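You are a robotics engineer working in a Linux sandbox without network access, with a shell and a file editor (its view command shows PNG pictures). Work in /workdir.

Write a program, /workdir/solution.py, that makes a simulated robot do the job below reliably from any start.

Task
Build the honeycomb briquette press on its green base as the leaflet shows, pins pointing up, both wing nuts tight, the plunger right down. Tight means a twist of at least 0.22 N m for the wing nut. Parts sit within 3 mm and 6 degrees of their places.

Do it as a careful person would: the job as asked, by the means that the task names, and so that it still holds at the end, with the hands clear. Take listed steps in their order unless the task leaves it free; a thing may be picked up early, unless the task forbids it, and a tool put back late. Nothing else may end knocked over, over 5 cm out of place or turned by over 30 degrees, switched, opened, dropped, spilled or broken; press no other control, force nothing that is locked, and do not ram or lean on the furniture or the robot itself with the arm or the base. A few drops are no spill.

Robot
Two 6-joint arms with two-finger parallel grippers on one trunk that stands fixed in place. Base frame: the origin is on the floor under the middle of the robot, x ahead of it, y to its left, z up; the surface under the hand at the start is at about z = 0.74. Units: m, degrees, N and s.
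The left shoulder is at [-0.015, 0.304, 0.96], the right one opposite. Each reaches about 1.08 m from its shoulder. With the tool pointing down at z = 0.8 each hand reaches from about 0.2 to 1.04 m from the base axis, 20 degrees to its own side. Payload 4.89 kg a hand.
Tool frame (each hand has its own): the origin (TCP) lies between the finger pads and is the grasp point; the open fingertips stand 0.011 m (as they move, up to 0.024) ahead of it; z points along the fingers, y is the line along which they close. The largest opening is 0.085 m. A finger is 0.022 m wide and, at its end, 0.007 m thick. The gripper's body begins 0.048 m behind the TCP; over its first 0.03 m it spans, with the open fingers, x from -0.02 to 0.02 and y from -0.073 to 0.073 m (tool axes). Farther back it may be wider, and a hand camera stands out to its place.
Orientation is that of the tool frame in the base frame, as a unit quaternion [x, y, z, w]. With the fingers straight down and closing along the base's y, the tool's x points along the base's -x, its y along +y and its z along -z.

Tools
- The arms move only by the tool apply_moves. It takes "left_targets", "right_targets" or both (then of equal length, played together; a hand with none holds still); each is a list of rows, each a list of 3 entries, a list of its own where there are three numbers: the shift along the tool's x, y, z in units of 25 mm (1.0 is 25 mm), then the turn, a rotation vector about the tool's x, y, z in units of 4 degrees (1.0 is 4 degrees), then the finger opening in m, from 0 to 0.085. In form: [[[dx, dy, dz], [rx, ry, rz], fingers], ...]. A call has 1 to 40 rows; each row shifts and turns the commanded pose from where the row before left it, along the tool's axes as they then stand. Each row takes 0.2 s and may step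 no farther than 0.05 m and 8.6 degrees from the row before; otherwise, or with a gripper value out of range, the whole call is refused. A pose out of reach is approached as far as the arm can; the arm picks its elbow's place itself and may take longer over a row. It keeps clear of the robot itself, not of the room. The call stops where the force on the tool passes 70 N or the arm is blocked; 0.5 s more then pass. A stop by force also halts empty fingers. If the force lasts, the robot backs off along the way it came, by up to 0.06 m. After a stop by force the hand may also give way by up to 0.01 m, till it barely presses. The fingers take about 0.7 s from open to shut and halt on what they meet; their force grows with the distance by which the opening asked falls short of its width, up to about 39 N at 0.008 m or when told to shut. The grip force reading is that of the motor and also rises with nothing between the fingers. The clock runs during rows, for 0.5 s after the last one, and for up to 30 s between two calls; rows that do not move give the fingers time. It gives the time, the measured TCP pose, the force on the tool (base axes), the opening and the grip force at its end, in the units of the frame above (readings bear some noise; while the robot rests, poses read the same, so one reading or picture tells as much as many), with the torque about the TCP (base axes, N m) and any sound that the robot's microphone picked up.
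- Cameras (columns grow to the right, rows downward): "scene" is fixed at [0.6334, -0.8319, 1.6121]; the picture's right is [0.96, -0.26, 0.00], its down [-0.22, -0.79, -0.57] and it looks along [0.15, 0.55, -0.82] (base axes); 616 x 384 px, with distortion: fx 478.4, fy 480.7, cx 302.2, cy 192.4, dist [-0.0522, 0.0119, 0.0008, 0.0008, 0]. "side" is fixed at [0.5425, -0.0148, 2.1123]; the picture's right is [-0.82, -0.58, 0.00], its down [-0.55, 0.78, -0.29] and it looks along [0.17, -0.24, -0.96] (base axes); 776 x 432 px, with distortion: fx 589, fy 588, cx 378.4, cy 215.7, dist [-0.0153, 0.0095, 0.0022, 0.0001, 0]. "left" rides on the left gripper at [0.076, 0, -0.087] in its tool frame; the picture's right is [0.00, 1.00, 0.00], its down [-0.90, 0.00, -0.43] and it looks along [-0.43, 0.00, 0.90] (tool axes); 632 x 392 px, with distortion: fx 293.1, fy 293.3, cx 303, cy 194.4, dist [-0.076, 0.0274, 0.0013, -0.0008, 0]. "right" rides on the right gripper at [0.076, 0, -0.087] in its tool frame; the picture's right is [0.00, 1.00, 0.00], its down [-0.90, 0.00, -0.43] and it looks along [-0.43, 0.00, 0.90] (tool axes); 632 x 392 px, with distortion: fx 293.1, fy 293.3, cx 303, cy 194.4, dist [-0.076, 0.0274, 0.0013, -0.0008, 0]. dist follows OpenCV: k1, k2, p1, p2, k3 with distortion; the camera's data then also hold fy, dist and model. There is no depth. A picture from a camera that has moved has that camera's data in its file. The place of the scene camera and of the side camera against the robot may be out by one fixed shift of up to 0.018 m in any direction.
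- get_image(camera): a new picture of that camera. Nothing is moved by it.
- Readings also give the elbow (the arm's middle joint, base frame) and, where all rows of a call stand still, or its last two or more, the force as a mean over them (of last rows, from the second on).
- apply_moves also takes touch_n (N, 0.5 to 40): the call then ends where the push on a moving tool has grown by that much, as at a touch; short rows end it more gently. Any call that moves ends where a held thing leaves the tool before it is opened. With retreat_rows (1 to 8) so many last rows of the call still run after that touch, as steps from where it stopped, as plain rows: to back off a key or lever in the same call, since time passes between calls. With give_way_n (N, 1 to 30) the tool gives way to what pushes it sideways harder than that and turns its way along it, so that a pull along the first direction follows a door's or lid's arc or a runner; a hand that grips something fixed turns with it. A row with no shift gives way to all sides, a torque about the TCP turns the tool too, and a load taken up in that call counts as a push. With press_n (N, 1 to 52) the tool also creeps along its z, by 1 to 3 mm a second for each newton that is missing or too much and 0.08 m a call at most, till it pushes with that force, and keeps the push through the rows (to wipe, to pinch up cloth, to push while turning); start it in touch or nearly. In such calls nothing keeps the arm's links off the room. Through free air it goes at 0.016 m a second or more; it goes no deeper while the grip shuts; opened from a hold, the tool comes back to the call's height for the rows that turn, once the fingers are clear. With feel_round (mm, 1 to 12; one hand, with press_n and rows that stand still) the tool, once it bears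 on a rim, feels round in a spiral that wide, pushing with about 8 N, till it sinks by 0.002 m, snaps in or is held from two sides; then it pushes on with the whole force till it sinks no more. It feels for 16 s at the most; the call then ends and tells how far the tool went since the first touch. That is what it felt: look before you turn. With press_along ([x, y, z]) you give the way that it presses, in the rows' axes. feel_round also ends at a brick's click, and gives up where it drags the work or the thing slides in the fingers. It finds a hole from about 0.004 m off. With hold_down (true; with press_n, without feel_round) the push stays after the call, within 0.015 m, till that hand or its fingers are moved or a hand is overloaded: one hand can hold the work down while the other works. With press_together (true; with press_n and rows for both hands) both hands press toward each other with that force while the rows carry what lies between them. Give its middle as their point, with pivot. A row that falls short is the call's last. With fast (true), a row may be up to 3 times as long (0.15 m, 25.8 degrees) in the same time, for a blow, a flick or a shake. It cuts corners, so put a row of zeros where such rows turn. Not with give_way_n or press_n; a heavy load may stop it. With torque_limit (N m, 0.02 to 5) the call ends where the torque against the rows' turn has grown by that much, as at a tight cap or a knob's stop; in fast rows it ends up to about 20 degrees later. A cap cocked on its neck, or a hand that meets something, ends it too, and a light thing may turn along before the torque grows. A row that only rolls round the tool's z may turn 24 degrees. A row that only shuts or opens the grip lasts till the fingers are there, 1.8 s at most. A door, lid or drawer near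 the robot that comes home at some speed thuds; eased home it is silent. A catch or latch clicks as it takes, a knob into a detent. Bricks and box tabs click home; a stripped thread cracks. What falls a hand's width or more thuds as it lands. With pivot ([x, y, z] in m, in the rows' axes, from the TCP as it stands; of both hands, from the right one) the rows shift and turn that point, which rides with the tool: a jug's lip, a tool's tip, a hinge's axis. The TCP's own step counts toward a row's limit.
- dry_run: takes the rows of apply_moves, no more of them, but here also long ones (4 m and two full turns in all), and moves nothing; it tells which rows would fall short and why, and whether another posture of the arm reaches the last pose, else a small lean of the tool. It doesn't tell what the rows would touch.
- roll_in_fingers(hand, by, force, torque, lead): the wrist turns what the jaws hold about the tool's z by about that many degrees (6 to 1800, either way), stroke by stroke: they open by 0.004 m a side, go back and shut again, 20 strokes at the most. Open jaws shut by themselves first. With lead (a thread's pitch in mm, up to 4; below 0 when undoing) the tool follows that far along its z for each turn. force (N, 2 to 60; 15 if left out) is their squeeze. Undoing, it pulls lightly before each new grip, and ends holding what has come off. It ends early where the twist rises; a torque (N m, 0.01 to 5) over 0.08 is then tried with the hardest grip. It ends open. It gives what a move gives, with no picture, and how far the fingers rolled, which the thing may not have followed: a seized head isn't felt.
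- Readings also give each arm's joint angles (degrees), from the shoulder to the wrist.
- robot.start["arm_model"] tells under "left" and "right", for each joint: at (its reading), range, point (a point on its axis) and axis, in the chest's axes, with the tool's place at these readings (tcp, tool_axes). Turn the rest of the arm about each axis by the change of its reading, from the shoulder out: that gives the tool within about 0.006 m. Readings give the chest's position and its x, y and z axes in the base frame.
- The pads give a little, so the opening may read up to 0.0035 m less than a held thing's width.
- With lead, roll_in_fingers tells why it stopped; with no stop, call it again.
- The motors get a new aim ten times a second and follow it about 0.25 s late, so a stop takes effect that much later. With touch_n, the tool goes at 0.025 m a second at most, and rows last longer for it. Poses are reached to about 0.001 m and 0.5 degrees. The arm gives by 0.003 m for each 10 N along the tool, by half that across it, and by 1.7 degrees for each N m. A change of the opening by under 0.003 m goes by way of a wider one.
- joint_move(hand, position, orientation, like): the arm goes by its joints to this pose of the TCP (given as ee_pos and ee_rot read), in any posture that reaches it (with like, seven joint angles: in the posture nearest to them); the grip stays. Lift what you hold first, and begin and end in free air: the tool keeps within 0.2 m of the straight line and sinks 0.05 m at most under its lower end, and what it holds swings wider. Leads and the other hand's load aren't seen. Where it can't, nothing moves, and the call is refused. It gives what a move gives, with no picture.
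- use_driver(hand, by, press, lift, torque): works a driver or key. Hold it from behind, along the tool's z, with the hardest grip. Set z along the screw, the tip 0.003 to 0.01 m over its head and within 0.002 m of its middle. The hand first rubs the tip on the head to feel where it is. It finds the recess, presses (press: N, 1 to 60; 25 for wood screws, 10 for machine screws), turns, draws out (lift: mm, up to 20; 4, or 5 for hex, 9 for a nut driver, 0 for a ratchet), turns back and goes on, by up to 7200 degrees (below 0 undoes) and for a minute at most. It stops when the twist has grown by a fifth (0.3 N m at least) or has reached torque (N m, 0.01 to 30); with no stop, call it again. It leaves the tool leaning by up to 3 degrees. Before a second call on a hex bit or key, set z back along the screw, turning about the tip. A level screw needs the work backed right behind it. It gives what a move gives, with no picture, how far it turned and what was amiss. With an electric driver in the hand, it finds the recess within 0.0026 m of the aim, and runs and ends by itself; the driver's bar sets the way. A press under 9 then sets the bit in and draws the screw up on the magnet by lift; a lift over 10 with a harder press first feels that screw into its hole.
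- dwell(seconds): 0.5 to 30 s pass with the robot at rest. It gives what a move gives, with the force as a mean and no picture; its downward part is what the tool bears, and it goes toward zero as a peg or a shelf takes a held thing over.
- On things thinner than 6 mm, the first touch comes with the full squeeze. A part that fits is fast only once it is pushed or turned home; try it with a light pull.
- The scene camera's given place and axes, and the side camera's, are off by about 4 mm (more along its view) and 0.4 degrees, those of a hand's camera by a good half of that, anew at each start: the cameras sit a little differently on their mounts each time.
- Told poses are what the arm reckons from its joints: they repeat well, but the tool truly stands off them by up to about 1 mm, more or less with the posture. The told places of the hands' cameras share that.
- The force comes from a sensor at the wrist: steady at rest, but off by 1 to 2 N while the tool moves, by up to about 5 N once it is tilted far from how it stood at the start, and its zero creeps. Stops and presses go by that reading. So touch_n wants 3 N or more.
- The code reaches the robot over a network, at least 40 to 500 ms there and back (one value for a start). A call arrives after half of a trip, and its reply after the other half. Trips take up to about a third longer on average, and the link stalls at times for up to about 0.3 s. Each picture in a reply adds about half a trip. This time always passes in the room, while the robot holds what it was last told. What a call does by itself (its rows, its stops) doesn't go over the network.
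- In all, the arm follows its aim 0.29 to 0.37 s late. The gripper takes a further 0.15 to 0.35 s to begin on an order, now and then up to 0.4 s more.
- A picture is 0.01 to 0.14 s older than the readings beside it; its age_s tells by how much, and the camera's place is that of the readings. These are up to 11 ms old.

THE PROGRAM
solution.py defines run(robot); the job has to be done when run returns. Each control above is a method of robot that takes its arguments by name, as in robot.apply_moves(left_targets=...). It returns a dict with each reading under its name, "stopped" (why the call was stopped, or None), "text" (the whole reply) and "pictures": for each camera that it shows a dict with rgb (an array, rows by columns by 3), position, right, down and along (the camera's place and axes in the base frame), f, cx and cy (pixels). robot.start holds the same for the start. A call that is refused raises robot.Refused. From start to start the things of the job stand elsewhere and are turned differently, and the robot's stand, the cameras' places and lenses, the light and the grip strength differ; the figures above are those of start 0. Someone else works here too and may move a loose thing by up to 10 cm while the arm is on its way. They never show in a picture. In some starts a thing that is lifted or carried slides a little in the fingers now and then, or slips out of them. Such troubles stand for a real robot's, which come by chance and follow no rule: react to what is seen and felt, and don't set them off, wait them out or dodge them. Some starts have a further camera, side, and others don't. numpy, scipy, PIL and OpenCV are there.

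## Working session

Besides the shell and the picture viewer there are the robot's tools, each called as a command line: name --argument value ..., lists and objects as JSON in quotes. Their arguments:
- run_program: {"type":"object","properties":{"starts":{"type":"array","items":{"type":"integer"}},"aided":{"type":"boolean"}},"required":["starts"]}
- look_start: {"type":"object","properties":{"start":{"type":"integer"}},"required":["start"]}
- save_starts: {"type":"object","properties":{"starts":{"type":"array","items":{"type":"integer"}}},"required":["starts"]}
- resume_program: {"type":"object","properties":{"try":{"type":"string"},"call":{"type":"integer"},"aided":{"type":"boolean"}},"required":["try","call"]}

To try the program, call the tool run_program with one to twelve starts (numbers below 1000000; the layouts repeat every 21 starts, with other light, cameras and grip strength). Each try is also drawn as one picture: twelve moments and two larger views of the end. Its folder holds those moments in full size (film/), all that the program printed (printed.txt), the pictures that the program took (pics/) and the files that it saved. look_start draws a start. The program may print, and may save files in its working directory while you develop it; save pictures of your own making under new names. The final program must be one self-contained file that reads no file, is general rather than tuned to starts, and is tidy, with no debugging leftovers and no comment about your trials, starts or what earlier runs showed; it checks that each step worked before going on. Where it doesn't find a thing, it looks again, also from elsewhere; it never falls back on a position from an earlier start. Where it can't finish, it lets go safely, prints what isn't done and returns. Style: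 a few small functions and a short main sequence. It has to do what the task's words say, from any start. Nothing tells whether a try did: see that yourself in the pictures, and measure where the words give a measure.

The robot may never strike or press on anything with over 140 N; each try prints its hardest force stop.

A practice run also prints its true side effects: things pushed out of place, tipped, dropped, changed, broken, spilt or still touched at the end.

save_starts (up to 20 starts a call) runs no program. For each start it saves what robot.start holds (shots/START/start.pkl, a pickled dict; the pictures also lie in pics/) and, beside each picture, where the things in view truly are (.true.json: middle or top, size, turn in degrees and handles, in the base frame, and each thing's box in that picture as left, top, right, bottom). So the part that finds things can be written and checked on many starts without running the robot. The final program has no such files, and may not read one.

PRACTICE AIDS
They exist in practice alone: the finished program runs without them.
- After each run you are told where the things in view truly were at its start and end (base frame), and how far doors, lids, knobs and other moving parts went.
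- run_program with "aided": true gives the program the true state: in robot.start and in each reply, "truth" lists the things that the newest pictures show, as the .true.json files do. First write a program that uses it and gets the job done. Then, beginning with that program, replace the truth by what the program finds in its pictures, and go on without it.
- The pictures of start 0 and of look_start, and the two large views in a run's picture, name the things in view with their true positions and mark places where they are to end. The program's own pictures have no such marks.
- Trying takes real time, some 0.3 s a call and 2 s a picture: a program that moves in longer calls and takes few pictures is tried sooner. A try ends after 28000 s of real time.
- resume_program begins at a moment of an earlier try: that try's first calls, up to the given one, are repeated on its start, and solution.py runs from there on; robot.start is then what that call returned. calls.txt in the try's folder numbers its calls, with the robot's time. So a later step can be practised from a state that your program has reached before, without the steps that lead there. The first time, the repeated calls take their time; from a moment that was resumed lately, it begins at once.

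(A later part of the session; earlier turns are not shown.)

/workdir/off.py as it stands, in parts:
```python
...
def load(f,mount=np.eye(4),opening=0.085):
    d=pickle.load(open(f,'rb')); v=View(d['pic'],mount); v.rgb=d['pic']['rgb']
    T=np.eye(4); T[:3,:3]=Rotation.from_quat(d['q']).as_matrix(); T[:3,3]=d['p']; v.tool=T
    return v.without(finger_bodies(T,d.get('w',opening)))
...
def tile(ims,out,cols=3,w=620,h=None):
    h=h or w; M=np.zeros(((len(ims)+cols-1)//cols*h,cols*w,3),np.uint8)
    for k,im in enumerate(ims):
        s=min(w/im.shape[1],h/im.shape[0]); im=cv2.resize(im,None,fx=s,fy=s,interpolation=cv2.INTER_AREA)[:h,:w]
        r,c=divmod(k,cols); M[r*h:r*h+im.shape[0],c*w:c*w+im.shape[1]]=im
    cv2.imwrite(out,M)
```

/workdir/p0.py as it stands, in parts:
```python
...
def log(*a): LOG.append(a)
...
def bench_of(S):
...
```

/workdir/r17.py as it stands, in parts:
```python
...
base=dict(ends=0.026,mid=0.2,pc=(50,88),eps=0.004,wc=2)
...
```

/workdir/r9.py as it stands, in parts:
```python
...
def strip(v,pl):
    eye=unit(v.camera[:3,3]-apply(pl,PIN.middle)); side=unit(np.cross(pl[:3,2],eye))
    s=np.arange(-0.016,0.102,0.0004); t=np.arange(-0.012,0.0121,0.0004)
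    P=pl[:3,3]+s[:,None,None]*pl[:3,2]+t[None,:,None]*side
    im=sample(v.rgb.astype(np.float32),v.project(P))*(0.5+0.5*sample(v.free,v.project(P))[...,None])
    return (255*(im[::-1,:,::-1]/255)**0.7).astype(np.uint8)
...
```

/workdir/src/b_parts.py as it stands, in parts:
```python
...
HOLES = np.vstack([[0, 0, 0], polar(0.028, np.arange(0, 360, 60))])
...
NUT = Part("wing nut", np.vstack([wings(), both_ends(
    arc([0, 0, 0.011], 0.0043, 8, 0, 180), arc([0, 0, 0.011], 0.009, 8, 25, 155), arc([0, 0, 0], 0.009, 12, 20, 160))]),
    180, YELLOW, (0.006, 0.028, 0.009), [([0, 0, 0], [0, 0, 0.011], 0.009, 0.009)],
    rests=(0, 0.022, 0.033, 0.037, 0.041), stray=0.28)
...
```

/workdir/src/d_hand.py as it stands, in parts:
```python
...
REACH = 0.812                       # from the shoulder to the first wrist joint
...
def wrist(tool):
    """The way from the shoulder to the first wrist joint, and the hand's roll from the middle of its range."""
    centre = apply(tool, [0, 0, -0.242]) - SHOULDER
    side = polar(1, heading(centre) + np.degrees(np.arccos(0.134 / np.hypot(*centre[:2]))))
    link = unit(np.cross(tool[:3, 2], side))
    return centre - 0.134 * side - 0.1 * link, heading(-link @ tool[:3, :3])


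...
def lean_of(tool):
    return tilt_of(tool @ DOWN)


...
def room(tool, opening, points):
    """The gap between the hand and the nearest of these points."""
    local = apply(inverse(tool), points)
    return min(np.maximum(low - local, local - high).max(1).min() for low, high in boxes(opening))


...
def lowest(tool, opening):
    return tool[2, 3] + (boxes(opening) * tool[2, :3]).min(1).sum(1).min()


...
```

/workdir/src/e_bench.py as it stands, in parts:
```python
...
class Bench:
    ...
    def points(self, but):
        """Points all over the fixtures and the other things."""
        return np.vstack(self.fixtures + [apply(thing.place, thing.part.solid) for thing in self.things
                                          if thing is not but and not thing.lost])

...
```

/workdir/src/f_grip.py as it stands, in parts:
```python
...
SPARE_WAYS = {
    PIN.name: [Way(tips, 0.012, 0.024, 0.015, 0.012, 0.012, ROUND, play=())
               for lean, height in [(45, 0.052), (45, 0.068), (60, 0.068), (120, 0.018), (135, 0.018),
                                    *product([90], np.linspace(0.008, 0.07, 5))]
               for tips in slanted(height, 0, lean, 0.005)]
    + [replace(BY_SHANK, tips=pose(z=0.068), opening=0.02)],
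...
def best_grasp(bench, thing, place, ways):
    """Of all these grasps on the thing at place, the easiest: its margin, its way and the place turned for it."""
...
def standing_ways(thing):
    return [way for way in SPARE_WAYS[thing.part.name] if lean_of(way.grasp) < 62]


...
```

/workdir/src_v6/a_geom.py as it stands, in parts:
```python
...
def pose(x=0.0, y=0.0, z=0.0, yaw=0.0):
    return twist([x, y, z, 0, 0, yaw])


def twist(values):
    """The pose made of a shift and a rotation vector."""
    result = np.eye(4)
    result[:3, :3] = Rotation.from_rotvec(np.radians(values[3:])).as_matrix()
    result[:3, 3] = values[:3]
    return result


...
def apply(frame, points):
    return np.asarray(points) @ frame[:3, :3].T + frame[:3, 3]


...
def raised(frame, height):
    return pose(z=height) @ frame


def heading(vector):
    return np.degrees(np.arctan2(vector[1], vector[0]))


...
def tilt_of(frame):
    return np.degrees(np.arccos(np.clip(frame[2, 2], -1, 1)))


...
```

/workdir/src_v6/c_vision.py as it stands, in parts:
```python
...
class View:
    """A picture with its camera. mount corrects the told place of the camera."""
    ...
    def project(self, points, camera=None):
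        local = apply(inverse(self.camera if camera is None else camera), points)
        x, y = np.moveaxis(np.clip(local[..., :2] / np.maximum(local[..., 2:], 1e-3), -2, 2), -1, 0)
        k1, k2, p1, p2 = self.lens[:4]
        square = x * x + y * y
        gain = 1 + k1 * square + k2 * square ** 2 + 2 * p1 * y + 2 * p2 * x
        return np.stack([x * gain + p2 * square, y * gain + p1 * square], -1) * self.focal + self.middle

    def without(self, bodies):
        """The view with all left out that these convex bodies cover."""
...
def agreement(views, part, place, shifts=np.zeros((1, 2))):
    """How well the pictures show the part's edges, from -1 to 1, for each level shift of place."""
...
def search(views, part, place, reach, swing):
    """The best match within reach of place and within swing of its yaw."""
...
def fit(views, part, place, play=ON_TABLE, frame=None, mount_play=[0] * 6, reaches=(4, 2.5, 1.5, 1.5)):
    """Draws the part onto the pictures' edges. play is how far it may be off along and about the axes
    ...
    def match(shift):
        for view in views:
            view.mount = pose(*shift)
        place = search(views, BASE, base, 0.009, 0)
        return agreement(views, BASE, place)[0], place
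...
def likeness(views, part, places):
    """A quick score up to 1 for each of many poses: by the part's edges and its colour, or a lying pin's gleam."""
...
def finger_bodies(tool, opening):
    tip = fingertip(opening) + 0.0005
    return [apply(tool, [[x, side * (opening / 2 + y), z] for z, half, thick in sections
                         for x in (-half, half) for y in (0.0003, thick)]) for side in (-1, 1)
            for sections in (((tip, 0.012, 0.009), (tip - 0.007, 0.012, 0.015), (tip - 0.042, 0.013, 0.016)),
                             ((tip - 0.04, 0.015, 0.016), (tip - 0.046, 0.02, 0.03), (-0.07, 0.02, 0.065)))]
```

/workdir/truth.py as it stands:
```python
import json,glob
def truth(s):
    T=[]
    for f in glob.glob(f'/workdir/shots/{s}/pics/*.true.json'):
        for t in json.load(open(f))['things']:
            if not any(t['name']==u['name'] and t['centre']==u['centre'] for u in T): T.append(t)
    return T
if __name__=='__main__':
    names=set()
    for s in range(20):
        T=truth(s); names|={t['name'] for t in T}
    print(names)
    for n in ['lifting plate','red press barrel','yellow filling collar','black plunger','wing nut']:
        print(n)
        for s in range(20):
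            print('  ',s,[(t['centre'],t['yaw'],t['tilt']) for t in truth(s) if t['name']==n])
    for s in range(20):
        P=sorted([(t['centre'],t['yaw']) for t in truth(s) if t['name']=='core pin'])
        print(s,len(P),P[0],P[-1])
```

```bash
cd /workdir; for s in 22 23 24 25 26 27; do echo "== $s"; grep -E '^(DROPPED|spot|TROUBLE|GIVE|shove|free seat)' runs/021_start$s/log.txt | tail -n +7 | grep -v purpose | sed -E 's/ +/ /g; s/\[ /[/g; s/([0-9]\.[0-9]{3})[0-9]+/\1/g; s/([0-9]{2}\.)[0-9]{3}/\1/g' | cut -c1-170; done; ls runs/021_start22/film
```

```text
== 22
free seat 0.006 [0.947 -0.381 0.742 0. 0. 14.]
DROPPED lifting plate 0.55 [0.86 -0.313 0.803 -0.070 -0.093 59.]
spot lifting plate [0.44 0.39 0.22 0.19] 0.65 [0.883 -0.216 0.772 114. -127. 11.] tilt 169 -> [0.883 -0.216 0.772 114. -127. 11.]
GIVE UP the lifting plate has fallen over
== 23
free seat 0.006 [0.884 -0.445 0.742 0. 0. 135. ]
DROPPED lifting plate 0.20 [0.834 -0.234 0.804 0.035 0.088 -17.]
spot lifting plate [0.78 0.63 0.32 0.23] 0.73 [0.879 -0.176 0.754 -1.793 0.768 -47.] tilt 2 -> [0.880 -0.176 0.754 0. 0. -47.]
spot lifting plate [0.68 0.51 0.48 0.32] 0.71 [0.814 -0.375 0.767 -1.128 3.343 45.] tilt 3 -> [0.814 -0.375 0.767 -1.128 3.343 45.]
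TROUBLE lifting plate it slipped out of the fingers
spot lifting plate [0.75 0.59 0.51 0.32] 0.7 [0.814 -0.374 0.763 -2.055 1.994 -134.] tilt 2 -> [0.814 -0.374 0.762 0. 0. 45.]
DROPPED barrel 0.69 [0.791 -0.381 0.851 -0.111 -0.194 -127.]
spot barrel [0.45 0.26 0.24 0.06] 0.73 [0.679 -0.397 0.760 5.996 -10. 47.] tilt 11 -> [0.679 -0.397 0.760 5.996 -10. 47.]
DROPPED wing nut 0.63 [0.882 -0.319 0.805 -0.079 -0.264 39.]
spot wing nut [0.5 0.4 0.36 0.3 ] 0.61 [0.947 -0.368 0.749 22. 123. -114.] tilt 95 -> [0.947 -0.368 0.749 22. 123. -114.]
shove wing nut -0.001 [0.936 -0.344 0.762 175. 41. 0. ] [0.964 -0.399 0.762 175. 41. 0. ]
spot wing nut [0.44 0.43 0.34 0.33] 0.56 [0.942 -0.370 0.765 119. -22. 15.] tilt 121 -> [0.942 -0.370 0.765 119. -22. 15.]
shove wing nut 0.000 [0.938 -0.343 0.769 177. 27. 0. ] [0.957 -0.402 0.769 177. 27. 0. ]
spot wing nut [0.39 0.38 0.37 0.37] 0.56 [0.948 -0.367 0.750 25. 128. -110.] tilt 99 -> [0.948 -0.367 0.750 25. 128. -110.]
shove wing nut -0.001 [0.938 -0.343 0.762 175. 39. 0. ] [0.965 -0.399 0.762 175. 39. 0. ]
spot wing nut [0.4 0.38 0.36 0.34] 0.54 [0.957 -0.368 0.774 -5.261 133. -64.] tilt 120 -> [0.957 -0.368 0.774 -5.261 133. -64.]
shove wing nut 0.000 [0.931 -0.359 0.776 162. 76. 0. ] [0.979 -0.398 0.776 162. 76. 0. ]
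spot wing nut [0.46 0.37 0.31 0.3 ] 0.58 [0.989 -0.404 0.748 -29. -123. 121.] tilt 92 -> [0.989 -0.404 0.748 -29. -123. 121.]
shove wing nut -0.004 [0.963 -0.386 0.764 174. 44. 0. ] [0.992 -0.440 0.764 174. 44. 0. ]
spot wing nut [0.45 0.34 0.27 0.27] 0.59 [1.005 -0.441 0.748 -36. -118. 124.] tilt 90 -> [1.005 -0.441 0.748 -36. -118. 124.]
shove wing nut -0.005 [0.997 -0.416 0.764 8.093 179. 0. ] [0.991 -0.478 0.764 8.093 179. 0. ]
spot wing nut [0.39 0.36 0.3 0.3 ] 0.54 [1.004 -0.441 0.749 87. -26. -5.14 ] tilt 91 -> [1.004 -0.441 0.749 87. -26. -5.14 ]
shove wing nut -0.005 [0.997 -0.415 0.765 8.343 179. 0. ] [0.991 -0.477 0.765 8.343 179. 0. ]
spot wing nut [0.37 0.36 0.28 0.28] 0.53 [0.993 -0.441 0.765 123. -33. 25.] tilt 126 -> [0.993 -0.441 0.765 123. -33. 25.]
shove wing nut -0.003 [0.992 -0.413 0.765 11. 179. 0. ] [0.984 -0.475 0.765 11. 179. 0. ]
GIVE UP the hand did not get to its goal
== 24
free seat 0.006 [0.898 -0.432 0.742 0. 0. 104.]
DROPPED lifting plate 0.88 [0.813 -0.375 0.805 -0.386 0.082 45.]
spot lifting plate [0.63 0.53 0.39 0.33] 0.89 [0.818 -0.351 0.777 4.504 -8.004 32.] tilt 9 -> [0.818 -0.351 0.777 4.504 -8.004 32.]
DROPPED barrel 0.77 [0.813 -0.376 0.851 -0.172 0.213 44.]
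spot barrel [0.62 0.26 0.2 0.15] 0.74 [0.761 -0.416 0.763 2.245 -1.635 -21.] tilt 3 -> [0.761 -0.416 0.763 2.245 -1.635 -21.]
DROPPED wing nut 0.35 [0.901 -0.371 0.805 0.001 -0.198 -13.]
spot wing nut [0.58 0.38 0.31 0.3 ] 0.54 [0.896 -0.404 0.740 3.999 -4.304 135.] tilt 5 -> [0.896 -0.405 0.740 0. 0. -44.]
DROPPED collar 0.87 [0.813 -0.376 0.856 0.004 0.009 15.]
spot collar [0.18 0.14] 0.77 [0.995 -0.421 0.774 -123. -129. -0.775] tilt 179 -> [0.995 -0.421 0.774 -123. -129. -0.775]
GIVE UP the collar has fallen over
== 25
DROPPED lifting plate 0.72 [0.813 -0.373 0.826 0.106 -0.259 44.]
spot lifting plate [0.63 0.63 0.38 0.35] 0.84 [0.790 -0.298 0.758 15. -22. -154.] tilt 19 -> [0.790 -0.298 0.758 15. -22. -154.]
DROPPED barrel 0.15 [0.635 -0.467 0.851 -0.000 0.116 -32.]
spot barrel [0.56 0.24 0.06] 0.57 [0.614 -0.468 0.741 -2.663 -5.124 128.] tilt 5 -> [0.614 -0.468 0.741 -2.663 -5.124 128.]
TROUBLE barrel it does not go in
spot barrel [0.63 0.22 0.18 0.06] 0.56 [0.568 -0.473 0.818 159. 25. 68. ] tilt 134 -> [0.609 -0.472 0.740 0. 0. -59.]
DROPPED wing nut 0.68 [0.875 -0.311 0.804 -0.106 -0.359 47.]
spot wing nut [0.54 0.45 0.41 0.39] 0.5 [0.898 -0.358 0.762 2.229 -3.088 22.] tilt 4 -> [0.897 -0.359 0.762 0. 0. 22.]
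DROPPED collar 0.25 [0.977 -0.355 0.857 0.078 0.001 97.]
spot collar [0.85 0.17 0.13 0.09] 0.83 [0.976 -0.374 0.740 1.170 -0.254 155.] tilt 1 -> [0.976 -0.375 0.740 0. 0. 0.307]
DROPPED plunger 0.74 [0.813 -0.373 0.875 -0.015 -0.410 -135.]
spot plunger [0.04] 0.47 [0.795 -0.094 0.783 76. 69. -34.] tilt 101 -> [0.795 -0.094 0.783 76. 69. -34.]
spot plunger [0.04] 0.53 [0.793 -0.095 0.789 89. -75. 82.] tilt 102 -> [0.793 -0.095 0.789 89. -75. 82.]
GIVE UP the plunger has fallen over
== 26
free seat 0.006 [0.947 -0.381 0.744 0. 0. 135.]
DROPPED lifting plate 0.53 [0.860 -0.317 0.806 0.190 -0.263 60.]
spot lifting plate [0.72 0.56 0.36 0.33] 0.88 [0.884 -0.261 0.767 2.516 -0.755 88.] tilt 2 -> [0.884 -0.261 0.767 2.516 -0.755 88.]
DROPPED barrel 0.54 [0.801 -0.370 0.853 -0.153 0.254 21.]
spot barrel [0.62 0.08] 0.8 [0.730 -0.404 0.758 18. -12. -24.] tilt 22 -> [0.730 -0.404 0.758 18. -12. -24.]
spot barrel [0.56 0.31 0.22 0.2 ] 0.68 [0.856 -0.347 0.769 0.273 -0.368 -141.] tilt 0 -> [0.856 -0.347 0.769 0.273 -0.368 -141.]
TROUBLE plunger it is no longer there
spot plunger [0.7 0.06 -0. ] 0.64 [0.748 -0.563 0.744 1.844 -0.819 -53.] tilt 2 -> [0.747 -0.564 0.742 0. 0. -53.]
DROPPED wing nut 0.84 [0.910 -0.276 0.807 -0.156 -0.149 49.]
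spot wing nut [0.38 0.34 0.3 0.28] 0.57 [0.969 -0.377 0.749 -9.824 -104. 93.] tilt 89 -> [0.969 -0.377 0.749 -9.824 -104. 93.]
free seat 0.002 [0.706 -0.339 0.744 0. 0. 15.]
TROUBLE wing nut the hand did not get to its goal
spot wing nut [0.51 0.32 0.27 0.26] 0.47 [0.708 -0.338 0.742 -1.034 -8.815 14.] tilt 9 -> [0.706 -0.338 0.742 0. 0. 12.]
DROPPED collar 0.17 [1.037 -0.300 0.858 0.155 -0.059 97.]
spot collar [0.86 0.25 0.18 0.18] 0.82 [1.037 -0.297 0.743 -3.334 -1.407 -134.] tilt 3 -> [1.039 -0.297 0.742 0. 0. 0.262]
DROPPED plunger 0.72 [0.848 -0.338 0.879 0.097 0.366 -134.]
spot plunger [-0.03] 0.32 [1.014 -0.150 0.779 -42. 33. -11.] tilt 54 -> [1.014 -0.150 0.779 -42. 33. -11.]
spot plunger [0.05] 0.42 [0.862 -0.666 0.782 53. -74. -56.] tilt 87 -> [0.862 -0.666 0.782 53. -74. -56.]
spot plunger [0.09 0.06 0.05 0.05] 0.45 [0.865 -0.687 0.871 40. 146. 28.] tilt 147 -> [0.865 -0.687 0.871 40. 146. 28.]
GIVE UP the plunger has fallen over
== 27
DROPPED lifting plate 0.71 [0.813 -0.375 0.850 0.120 0.283 44.]
spot lifting plate [0.67 0.64 0.33 0.33] 0.87 [0.791 -0.284 0.756 12. -19. -154.] tilt 16 -> [0.791 -0.284 0.756 12. -19. -154.]
DROPPED barrel 0.94 [0.814 -0.376 0.851 -0.036 -0.085 44.]
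spot barrel [0.35 0.24 0.16] 0.77 [0.805 -0.382 0.767 0.880 0.693 7.862 ] tilt 1 -> [0.805 -0.382 0.767 0.880 0.693 7.862 ]
DROPPED wing nut 0.79 [0.875 -0.313 0.806 -0.153 -0.123 47.]
spot wing nut [0.57 0.39 0.37 0.34] 0.59 [0.937 -0.386 0.742 11. -1.551 147.] tilt 9 -> [0.937 -0.386 0.742 11. -1.551 147.]
free seat 0.006 [0.926 -0.404 0.743 0. 0. 134.]
TROUBLE wing nut the hand did not get to its goal
spot wing nut [0.51 0.39 0.36 0.34] 0.56 [0.931 -0.380 0.776 -11. 117. -31.] tilt 116 -> [0.931 -0.380 0.776 -11. 117. -31.]
shove wing nut -0.002 [0.957 -0.414 0.775 62. -168. -0. ] [0.917 -0.367 0.775 62. -168. -0. ]
spot wing nut [0.62 0.39 0.37 0.35] 0.63 [0.926 -0.373 0.742 12. -9.541 147.] tilt 12 -> [0.926 -0.373 0.742 12. -9.541 147.]
free seat 0.006 [0.926 -0.404 0.743 0. 0. 134.]
DROPPED collar 0.91 [0.813 -0.375 0.857 -0.114 0.234 14.]
spot collar [0.43 0.35 0.22 0.12] 0.55 [0.822 -0.386 0.801 -47. -17. -133.] tilt 39 -> [0.822 -0.386 0.801 -47. -17. -133.]
TROUBLE collar the fingers did not close on it properly
spot collar [0.18 0.11] 0.68 [0.614 -0.350 0.787 -91.22 -142. -10.] tilt 167 -> [0.614 -0.350 0.787 -91.22 -142. -10.]
GIVE UP the collar has fallen over
00_0s.png
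01_17s.png
02_30s.png
03_35s.png
04_80s.png
05_91s.png
06_106s.png
07_127s.png
08_145s.png
09_153s.png
10_171s.png
11_201s.png
```

```bash
cd /workdir; for d in 015_start13 015_start3 016_start5; do echo "== $d"; grep -n -E 'slipped|LOST|^spot|GIVE|^found|^hunt|^take (lift|barrel|plung)' runs/$d/log.txt | sed -E 's/ +/ /g; s/\[ /[/g; s/([0-9]\.[0-9]{3})[0-9]+/\1/g' | cut -c1-150 | tail -n +7; done; grep -n -B3 -A6 'barrel it slipped' runs/016_start5/log.txt | sed -E 's/ +/ /g' | cut -c1-200
```

```text
== 015_start13
27:take lifting plate [0.868 -0.166 0.754 0. 0. -43.053] margin 0.002 lean 0
40:TROUBLE lifting plate it slipped out of the fingers
41:LOST lifting plate [0.841 -0.214 0.839 -0.155 -0.255 -21.915]
60:spot lifting plate 0.770 [0.873 -0.175 0.754 0. 0. -43.846]
61:take lifting plate [0.873 -0.175 0.754 0. 0. -43.846] margin 0.002 lean 0
== 015_start3
27:take lifting plate [0.889 -0.197 0.753 0. 0. -44.250] margin 0.002 lean 0
40:TROUBLE lifting plate it slipped out of the fingers
41:LOST lifting plate [0.848 -0.254 0.804 0.147 -0.025 -14.879 ]
60:spot lifting plate 0.789 [0.896 -0.199 0.753 0. 0. -43.305 ]
61:take lifting plate [0.896 -0.199 0.753 0. 0. -43.305 ] margin 0.002 lean 0
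== 016_start5
51:take lifting plate [0.936 -0.146 0.755 0. 0. 134.090] margin 0.002 lean 0 way [0.066 0. 0.001 0. 0. 0. ]
206:TROUBLE pin it slipped out of the fingers
207:LOST pin [0.824 -0.326 0.786 -0.047 0.207 -29.016]
226:spot pin [0.53 0.44 0.43 0.35] 0.5 [0.833 -0.488 0.743 -12.181 15.057 81.051] tilt 18 -> [0.770 -0.301 0.741 0. 0. 1.785]
316:take barrel [0.659 -0.425 0.741 0. 0. -48.359] margin 0.015 lean 0 way [0. 0.046 0.05 0. 0. 0. ]
329:TROUBLE barrel it slipped out of the fingers
330:LOST barrel [0.697 -0.417 0.852 -0.343 -0.039 -28.729]
349:spot barrel [0.77 0.2 0.19] 0.75 [0.676 -0.417 0.739 -0.641 -0.919 -51.956] tilt 1 -> [0.677 -0.417 0.741 0. 0. -52.554]
350:take barrel [0.677 -0.417 0.741 0. 0. -52.554] margin 0.015 lean 0 way [0. 0.046 0.05 0. 0. 0. ]
375:take plunger [0.831 -0.530 0.741 0. 0. 125.454] margin 0.015 lean 0 way [0. 0. 0.117 0. 0. 90. ]
388:TROUBLE plunger it slipped out of the fingers
389:LOST plunger [0.757 -0.508 0.847 -0.014 0.114 154.304 ]
408:spot plunger [0.7 0.24 0.07 0.07] 0.68 [0.938 -0.533 0.767 52.791 27.114 34.331] tilt 58 -> [0.765 -0.515 0.741 0. 0. -29.548]
409:take plunger [0.765 -0.515 0.741 0. 0. 150.451] margin 0.015 lean 0 way [0. 0. 0.117 0. 0. 90. ]
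597:take plunger [0.659 -0.425 0.741 -0. -0. -155.703] margin 0.015 lean 0 way [0. 0. 0.117 0. 0. 90. ]
326- #241 apply 5 t505.9 [0.6945, -0.3947, 0.8305] F [0.1, 0.2, -6.1] T [0.13, -0.18, 0.02] w 0.004 30.0 q6 38.5 
327-route barrel foot 0.855 13
328- #242 apply 18 t508.2 [0.7196, -0.377, 0.9265] F [-0.2, 0.1, -0.1] T [-0.01, 0.0, 0.02] w 0.0 24.9 q6 20.9 stopped in row 9 (right hand): the held thing left the tool; the commanded pose is now th
329:TROUBLE barrel it slipped out of the fingers
330-LOST barrel [ 0.6972 -0.4177 0.8527 -0.3439 -0.0393 -28.7295]
331- #243 apply 2 t509.9 [0.7191, -0.3771, 0.926] F [0.2, 0.5, -0.1] T [-0.09, 0.04, 0.01] w 0.0079 0.0 q6 21.2 
332- #244 apply 7 t512.1 [0.7194, -0.377, 0.9762] F [-0.1, -0.1, -0.4] T [0.02, -0.01, 0.01] w 0.0079 0.0 q6 21.3 
333- #245 apply 10 t514.8 [0.8767, -0.3684, 1.0127] F [0.0, -0.1, -0.4] T [0.01, -0.02, 0.01] w 0.0848 0.0 q6 39.5 
334- #246 picture
335- #247 apply 15 t518.7 [0.8216, -0.3683, 1.0137] F [0.3, 0.1, -0.1] T [-0.04, 0.04, 0.03] w 0.0848 0.1 q6 129.1 
```

View /workdir/runs/021_start25/film.png

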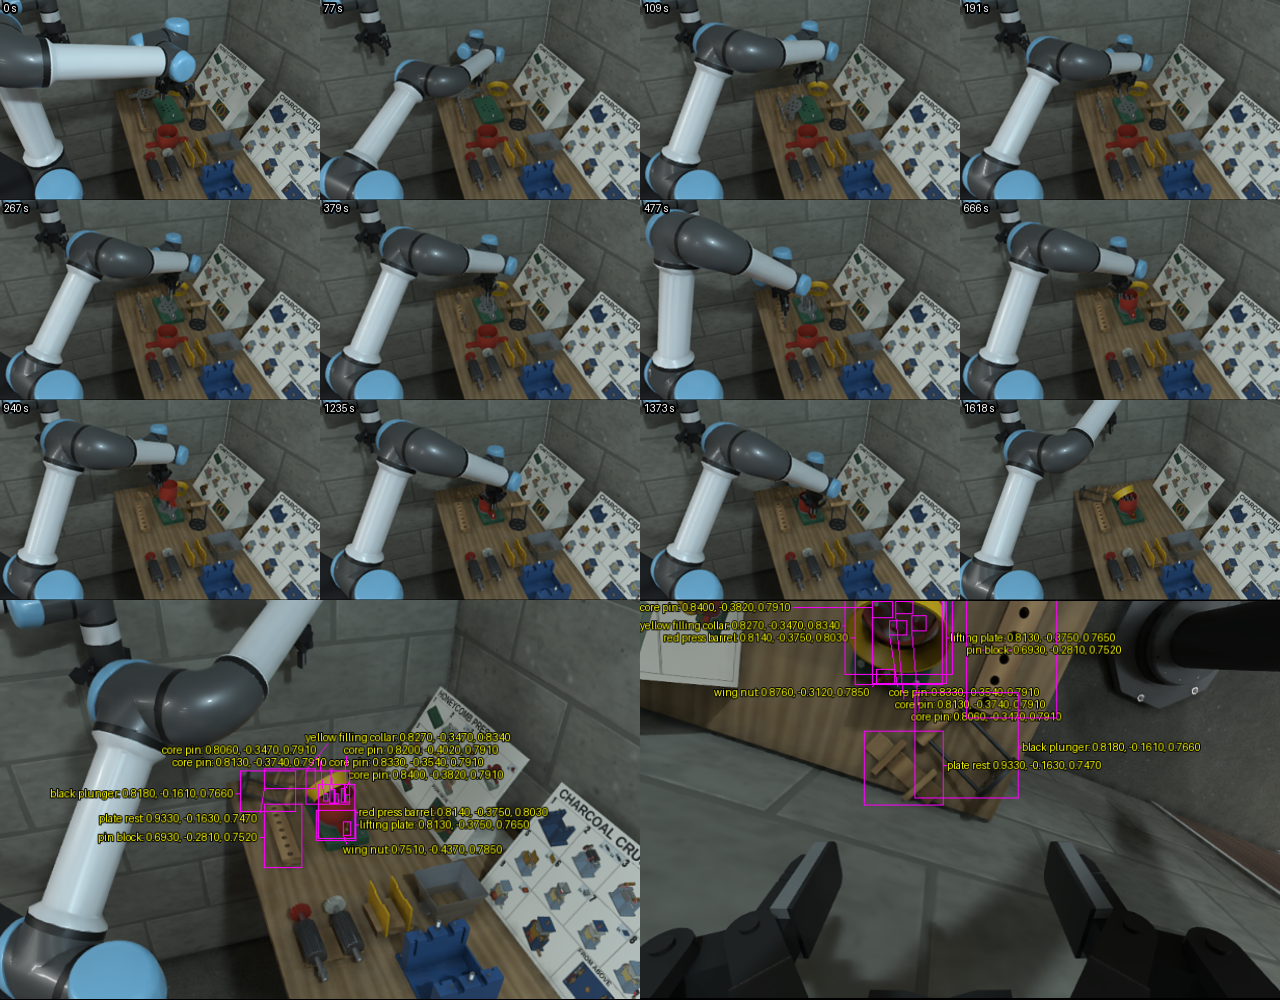

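```bash
cd /workdir; for d in runs/01[0-9]* runs/02*; do [ -f $d/log.txt ] && echo -n "${d#runs/}:$(grep -c '^easiest' $d/log.txt)/$(grep -c -E 'left the tool|did not come up' $d/log.txt)  "; done | sed 's/_start/s/g'; echo; grep -h -E '^in hand' runs/020*/log.txt | awk '{gsub(/[][]/," "); print}' | python3 -c "
import sys,re
for l in sys.stdin:
    m=re.search(r'(-?[\d.]+) (-?[\d.]+) (-?[\d.]+) \| (-?[\d.]+) (-?[\d.]+) (-?[\d.]+)',l); v=[float(x) for x in m.groups()]
    if max(map(abs,v[:3]))>2.2 or max(map(abs,v[3:]))>2.5: print(l[:110])
"
```

```text
010s0:0/0  011s0:0/1  012s0:0/1  013s0:0/0  014s0:32/1  014s1:24/3  014s13:0/0  014s17:31/1  014s5:20/2  014s7:30/0  015s13:10/1  015s2:10/0  015s3:11/1  015s4:10/0  015s8:10/1  015s9:9/1  016s1:8/2  016s13:6/0  016s5:18/3  017s13:2/0  017s2:2/0  017s3:16/2  018s13:19/1  018s2:21/2  018s3:21/0  018s4:31/2  019s13:2/0  019s17:2/0  019s3:2/0  019s6:2/0  019s9:1/1  020s20:14/0  020s21:14/0  020s22:14/2  020s23:14/0  020s24:14/1  020s25:13/0  020s26:15/0  020s27:13/0  021s22:2/0  021s23:14/1  021s24:16/0  021s25:19/0  021s26:21/0  021s27:17/0  
in hand lifting plate  0.89 0.66 0.43 0.21   1.8 0.3 -0.5 | -0.1 -2.8 0.2  w 0.032 grip  0.06585, -9e-05, 0.02
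in hand pin  0.15 0.24 0.27 0.13   -0.1 -0.2 8.0 | -0.3 -0.1 0.0  w 0.012 grip  6e-05, -7e-05, 0.08532, -0.150
in hand barrel  0.48 0.56 0.66 0.47   -0.0 0.5 6.5 | -0.6 0.2 0.2  w 0.004 grip  0.0001, -0.04568, 0.07386, 0.
```

```bash
cd /workdir; grep -E '^spot wing' runs/021_start23/log.txt | tail -n +3 | sed -E 's/.*-> //' > /tmp/np.txt; cat > q5.py <<'E'
exec(open('p0.py').read())
b=bench_of(2)
b.barrel.place=raised(b.base,0.006)
for p,h in zip(b.pins,HOLES): p.place=b.base@pose(*h[:2],-0.014)
n=b.nuts[0]
for l in open('/tmp/np.txt'):
    P=twist(np.array(l.strip('[] \n').split(),float)); n.place=P
    body=apply(P,NUT.surface)
    print('mid',apply(P,NUT.middle),'low %.4f'%body[:,2].min(),'tilt %.0f'%tilt_of(P),'wing slope %.0f'%np.degrees(np.arcsin(P[2,0])), 'stand %.4f'%best_grasp(b,n,P,standing_ways(n))[0],end=' ')
    m,way,pl=best_grasp(b,n,P,SPARE_WAYS[NUT.name]); t=pl@way.grasp
    print('any %.4f lean %.0f low %.4f room %.4f reach %.3f'%(m,lean_of(t),lowest(t,way.opening)-b.table[2,3],room(t,way.opening,b.points(n)),REACH-np.linalg.norm(wrist(t)[0])))
E
python3 q5.py; grep -n -A12 'DROPPED wing' runs/021_start23/log.txt | grep picture | tr -d '\n'; tail -5 runs/021_start23/log.txt | cut -c1-260; for s in 26 27; do grep -B4 'wing nut the hand did not' runs/021_start$s/log.txt | sed -E 's/ +/ /g' | cut -c1-260; done
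```

```text
mid [ 0.947 -0.379  0.748] low 0.7372 tilt 95 wing slope -18 stand -0.0077 any -0.0077 lean 39 low -0.0077 room 0.0001 reach 0.106
mid [ 0.943 -0.38   0.76 ] low 0.7434 tilt 121 wing slope 20 stand -0.1340 any -0.0077 lean 38 low -0.0008 room -0.0077 reach 0.128
mid [ 0.948 -0.379  0.749] low 0.7366 tilt 99 wing slope -17 stand -0.1149 any -0.0054 lean 9 low 0.0001 room -0.0054 reach 0.025
mid [ 0.963 -0.377  0.769] low 0.7507 tilt 120 wing slope -26 stand -0.1393 any -0.1154 lean 42 low 0.0050 room -0.0034 reach 0.055
mid [ 0.987 -0.415  0.748] low 0.7388 tilt 92 wing slope -11 stand -0.1113 any -0.0037 lean 11 low -0.0037 room 0.0076 reach 0.041
mid [ 1.001 -0.452  0.748] low 0.7390 tilt 90 wing slope -14 stand -0.1144 any -0.0047 lean 14 low -0.0047 room 0.0034 reach 0.035
mid [ 1.001 -0.451  0.749] low 0.7394 tilt 91 wing slope 14 stand -0.1148 any -0.0045 lean 14 low -0.0045 room 0.0040 reach 0.037
mid [ 0.994 -0.45   0.759] low 0.7394 tilt 126 wing slope 30 stand -0.1566 any -0.1312 lean 40 low 0.0004 room 0.0095 reach 0.030
459-  #342 picture461-  #344 picture463-  #346 picture465-  #348 picturespot wing nut [0.37 0.36 0.28 0.28] 0.53 [  0.9933  -0.4413   0.7654 123.4916 -33.9894  25.3957] tilt 126 -> [  0.9933  -0.4413   0.7654 123.4916 -33.9894  25.3957]
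shove wing nut -0.0039623251233903796 [  0.9922  -0.4138   0.7651  11.7392 179.6168   0.    ] [  0.9841  -0.4753   0.7651  11.7392 179.6168   0.    ]
  #487 apply 14  t1349.5 [0.9782, -0.4119, 0.7936] F [0.3, 0.4, 0.1] T [-0.05, 0.05, -0.01] w 0.0 17.7 q6 -0.2 
GIVE UP the hand did not get to its goal
  #488 apply 5  t1351.5 [0.9631, -0.4103, 0.8902] F [0.8, 0.3, 0.4] T [-0.03, 0.11, -0.03] w 0.0 17.7 q6 -0.2 
placed wing nut [0.5966] [0.7 -0.3 -2.9 | -0.1 0.5 -1.6]
take wing nut [ 0.7069 -0.3391 0.7443 -0. -0. -164.9079] margin 0.0052 lean 0 way [0. 0. 0.0165 0. 0. 0. ]
 #423 apply 40 t998.4 [0.6738, -0.2915, 0.925] F [0.3, 0.7, -0.5] T [-0.09, -0.09, -0.03] w 0.0144 0.0 q6 -88.5 
 #424 apply 14 t999.4 [0.6742, -0.2915, 0.9243] F [0.3, 0.5, -0.8] T [-0.09, -0.1, 0.0] w 0.0144 0.0 q6 -84.9 
TROUBLE wing nut the hand did not get to its goal
spot wing nut [0.57 0.39 0.37 0.34] 0.59 [ 0.9374 -0.3865 0.742 11.8606 -1.551 147.5133] tilt 9 -> [ 0.9374 -0.3865 0.742 11.8606 -1.551 147.5133]
free seat 0.006 [ 0.9264 -0.4043 0.7436 0. 0. 134.8211]
take wing nut [ 0.9374 -0.3865 0.742 1.1707 8.953 -32.0368] margin 0.0001 lean 9 way [ 0. -0.007 0.0155 0. 0. -90. ]
 #325 apply 29 t812.7 [0.9379, -0.3955, 0.8204] F [0.0, 1.1, 0.5] T [-0.16, -0.05, 0.02] w 0.0447 0.1 q6 113.9 
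TROUBLE wing nut the hand did not get to its goal
```

```bash
cd /workdir; python3 - <<'E'
import pickle,cv2,numpy as np
from off import tile
ims=[]
exec(open('p0.py').read())
import re
def crops(run,nums,pt):
    for n in nums:
        d=pickle.load(open(f'runs/{run}/p%03d.pkl'%n,'rb')); v=View(d['pic'],d['mount']); u=v.project(np.array([pt]))[0].round().astype(int)
        im=np.pad(d['pic']['rgb'][:,:,::-1],((400,400),(400,400),(0,0)))[u[1]+355:u[1]+445,u[0]+355:u[0]+445]
        if im.shape[:2]!=(90,90): im=np.zeros((90,90,3),np.uint8)
        ims.append(cv2.resize((255*(im/255.)**0.7).astype(np.uint8),(230,230),interpolation=cv2.INTER_CUBIC))
crops('021_start23',range(342,357,2),[0.947,-0.379,0.748])
crops('021_start23',range(472,487,2),[1.0,-0.452,0.748])
L=open('runs/021_start27/log.txt').read().split('DROPPED wing')[1]; N=[int(x) for x in re.findall(r'#(\d+) picture',L)][:8]
crops('021_start27',N,[0.937,-0.386,0.75])
tile(ims,'v/a.png',8,230,230)
E
sed -n '/DROPPED wing/,$p' runs/021_start26/log.txt | grep -E -A14 '^free seat' | sed -E 's/ +/ /g' | cut -c1-200 | head -30
```

```text
free seat 0.0026339094818560865 [ 0.7069 -0.3391 0.7443 0. 0. 15.0921]
take wing nut [ 0.9691 -0.3778 0.7498 91.9292 -8.6383 -44.148 ] margin 0.0013 lean 29 way [ 0.0007 -0.0019 0.0105 -56.8335 39.7953 98.4386]
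 #407 apply 12 t966.8 [0.951, -0.4094, 0.8059] F [-0.2, -0.3, 0.0] T [0.05, -0.07, -0.05] w 0.0504 0.0 q6 -69.3 
 #408 apply 2 t967.9 [0.9509, -0.4091, 0.8018] F [-0.3, -0.4, -0.1] T [0.07, -0.1, -0.07] w 0.0504 0.0 q6 -69.2 
 #409 apply 2 t969.0 [0.951, -0.4093, 0.7979] F [-0.1, -0.4, -0.4] T [0.08, -0.08, -0.06] w 0.0504 0.0 q6 -69.2 
 #410 apply 2 t970.2 [0.9507, -0.4092, 0.7936] F [-0.2, -0.5, -0.1] T [0.09, -0.08, -0.07] w 0.0504 0.2 q6 -69.2 
 #411 apply 9 {'touch_n': 8} t972.7 [0.9578, -0.3962, 0.7671] F [0.0, -0.8, 0.2] T [0.13, -0.08, 0.0] w 0.0504 0.0 q6 -68.1 
 #412 apply 2 t974.2 [0.9579, -0.3968, 0.7686] F [0.5, -1.6, 2.1] T [0.13, -0.13, -0.05] w 0.0356 23.6 q6 -68.1 
easiest wing nut [ 0.7069 -0.3391 0.7443 0. 0. 15.0921] margin 0.0030 roll 128
 #413 apply 5 t976.0 [0.9574, -0.3965, 0.7822] F [-0.1, -0.5, -1.0] T [0.1, -0.09, -0.08] w 0.0356 23.8 q6 -68.2 
route wing nut foot 0.792 21
 #414 apply 36 t984.1 [0.6962, -0.3238, 0.7922] F [0.9, 0.4, -0.6] T [0.0, -0.08, -0.1] w 0.0356 23.6 q6 -127.5 
 #415 picture
in hand wing nut [0.56 0.44 0.14 0.14] [0.2 0.1 0.1 | 0.4 -0.3 -0.1] w 0.0356 grip [-0.00994, 0.00039, 0.02717, -108.80844, 76.03898, -62.89662]
 #416 apply 4 {'touch_n': 6} t985.8 [0.6963, -0.3241, 0.788] F [0.7, 0.2, -0.5] T [0.03, -0.1, -0.07] w 0.0356 23.6 q6 -127.5 
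```

View /workdir/v/a.png

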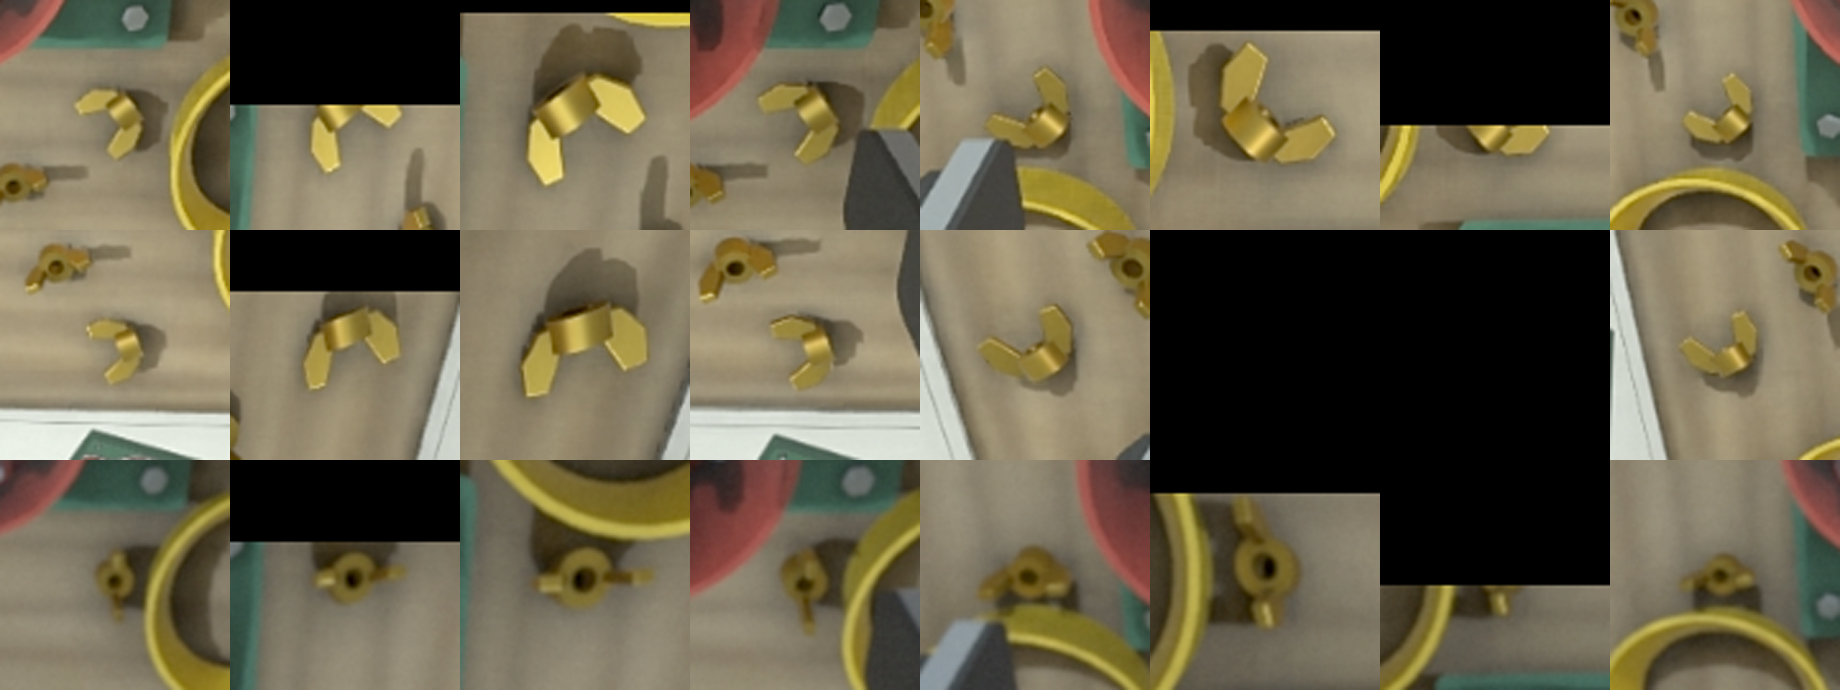

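```bash
cd /workdir; cat > q6.py <<'E'
exec(open('p0.py').read())
import re
def surveys(run,name):
    L=open(f'runs/{run}/log.txt').read().split('\n'); out=[]; pics=[]
    for l in L:
        m=re.match(r'  #(\d+) picture',l)
        if m: pics.append(int(m.group(1)))
        if l.startswith('spot '+name) and '->' in l:
            out.append((pics[-8:],twist(np.array(l.split('->')[1].strip('[] ').split(),float))))
    return out
def load(run,nums):
    V=[]
    for n in nums:
        d=pickle.load(open(f'runs/{run}/p%03d.pkl'%n,'rb')); tool=pose(*d['p']); tool[:3,:3]=Rotation.from_quat(d['q']).as_matrix()
        V.append(View(d['pic'],d['mount']).without(finger_bodies(tool,d['w'])))
    return V
def desc(P,part=NUT): return 'mid %s low %.4f tilt %.0f slope %.0f head %.0f'%(apply(P,part.middle),apply(P,part.surface)[:,2].min(),tilt_of(P),np.degrees(np.arcsin(P[2,0])),heading(P[:3,2]))
if __name__=='__main__':
  for run in ['021_start23','021_start24','021_start25','021_start26','021_start27']:
    for nums,P in surveys(run,'wing nut'):
        V=load(run,nums); print(run,nums[0],'%.2f %.2f'%(likeness(V,NUT,P[None])[0],agreement(V,NUT,P)[0]),desc(P))
        Q=fit(V,NUT,P,[0.003]*3+[10]*3,reaches=(4,4,2.5,2.5,1.5,1.5)); print('      fit      %.2f %.2f'%(likeness(V,NUT,Q[None])[0],agreement(V,NUT,Q)[0]),desc(Q))
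E
OMP_NUM_THREADS=1 python3 q6.py
```

```text
021_start23 342 0.62 0.41 mid [ 0.947 -0.379  0.748] low 0.7372 tilt 95 slope -18 head -93
      fit      0.61 0.44 mid [ 0.946 -0.38   0.749] low 0.7384 tilt 90 slope -17 head -96
021_start23 361 0.56 0.32 mid [ 0.943 -0.38   0.76 ] low 0.7434 tilt 121 slope 20 head -88
      fit      0.55 0.34 mid [ 0.944 -0.382  0.755] low 0.7384 tilt 122 slope 22 head -86
021_start23 380 0.62 0.39 mid [ 0.948 -0.379  0.749] low 0.7366 tilt 99 slope -17 head -95
      fit      0.61 0.44 mid [ 0.946 -0.38   0.749] low 0.7387 tilt 90 slope -17 head -96
021_start23 400 0.42 0.18 mid [ 0.963 -0.377  0.769] low 0.7507 tilt 120 slope -26 head -55
      fit      0.37 0.16 mid [ 0.967 -0.377  0.762] low 0.7482 tilt 114 slope -15 head -62
021_start23 420 0.57 0.37 mid [ 0.987 -0.415  0.748] low 0.7388 tilt 92 slope -11 head -107
      fit      0.57 0.41 mid [ 0.986 -0.415  0.748] low 0.7362 tilt 90 slope -24 head -109
021_start23 440 0.59 0.38 mid [ 1.001 -0.452  0.748] low 0.7390 tilt 90 slope -14 head -110
      fit      0.58 0.40 mid [ 1.001 -0.452  0.749] low 0.7382 tilt 89 slope -21 head -112
021_start23 456 0.60 0.38 mid [ 1.001 -0.451  0.749] low 0.7394 tilt 91 slope 14 head -110
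      fit      0.57 0.42 mid [ 1.001 -0.452  0.749] low 0.7377 tilt 88 slope 22 head -112
021_start23 472 0.53 0.31 mid [ 0.994 -0.45   0.759] low 0.7394 tilt 126 slope 30 head -82
      fit      0.53 0.34 mid [ 0.998 -0.453  0.753] low 0.7338 tilt 123 slope 30 head -87
021_start24 308 0.52 0.41 mid [ 0.897 -0.405  0.751] low 0.7381 tilt 0 slope -0 head -0
      fit      0.52 0.41 mid [ 0.897 -0.406  0.751] low 0.7377 tilt 1 slope 1 head 113
021_start25 357 0.49 0.34 mid [ 0.898 -0.359  0.774] low 0.7603 tilt 0 slope 0 head 0
      fit      0.49 0.34 mid [ 0.898 -0.359  0.774] low 0.7604 tilt 1 slope 0 head 119
021_start26 392 0.57 0.33 mid [ 0.963 -0.387  0.75 ] low 0.7381 tilt 89 slope 23 head -124
      fit      0.56 0.34 mid [ 0.963 -0.387  0.75 ] low 0.7384 tilt 90 slope 22 head -124
021_start26 428 0.54 0.41 mid [ 0.707 -0.339  0.753] low 0.7400 tilt 0 slope 0 head 0
      fit      0.55 0.41 mid [ 0.706 -0.339  0.752] low 0.7391 tilt 0 slope 0 head -128
021_start27 310 0.57 0.26 mid [ 0.939 -0.387  0.753] low 0.7385 tilt 9 slope 9 head -24
      fit      0.57 0.43 mid [ 0.938 -0.388  0.752] low 0.7387 tilt 2 slope -2 head 164
021_start27 329 0.52 0.15 mid [ 0.941 -0.384  0.772] low 0.7496 tilt 116 slope -51 head -19
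      fit      0.50 0.15 mid [ 0.941 -0.385  0.771] low 0.7496 tilt 112 slope -52 head -21
021_start27 349 0.60 0.33 mid [ 0.928 -0.375  0.753] low 0.7385 tilt 12 slope 11 head -54
      fit      0.59 0.37 mid [ 0.927 -0.376  0.753] low 0.7380 tilt 13 slope 13 head -40
```

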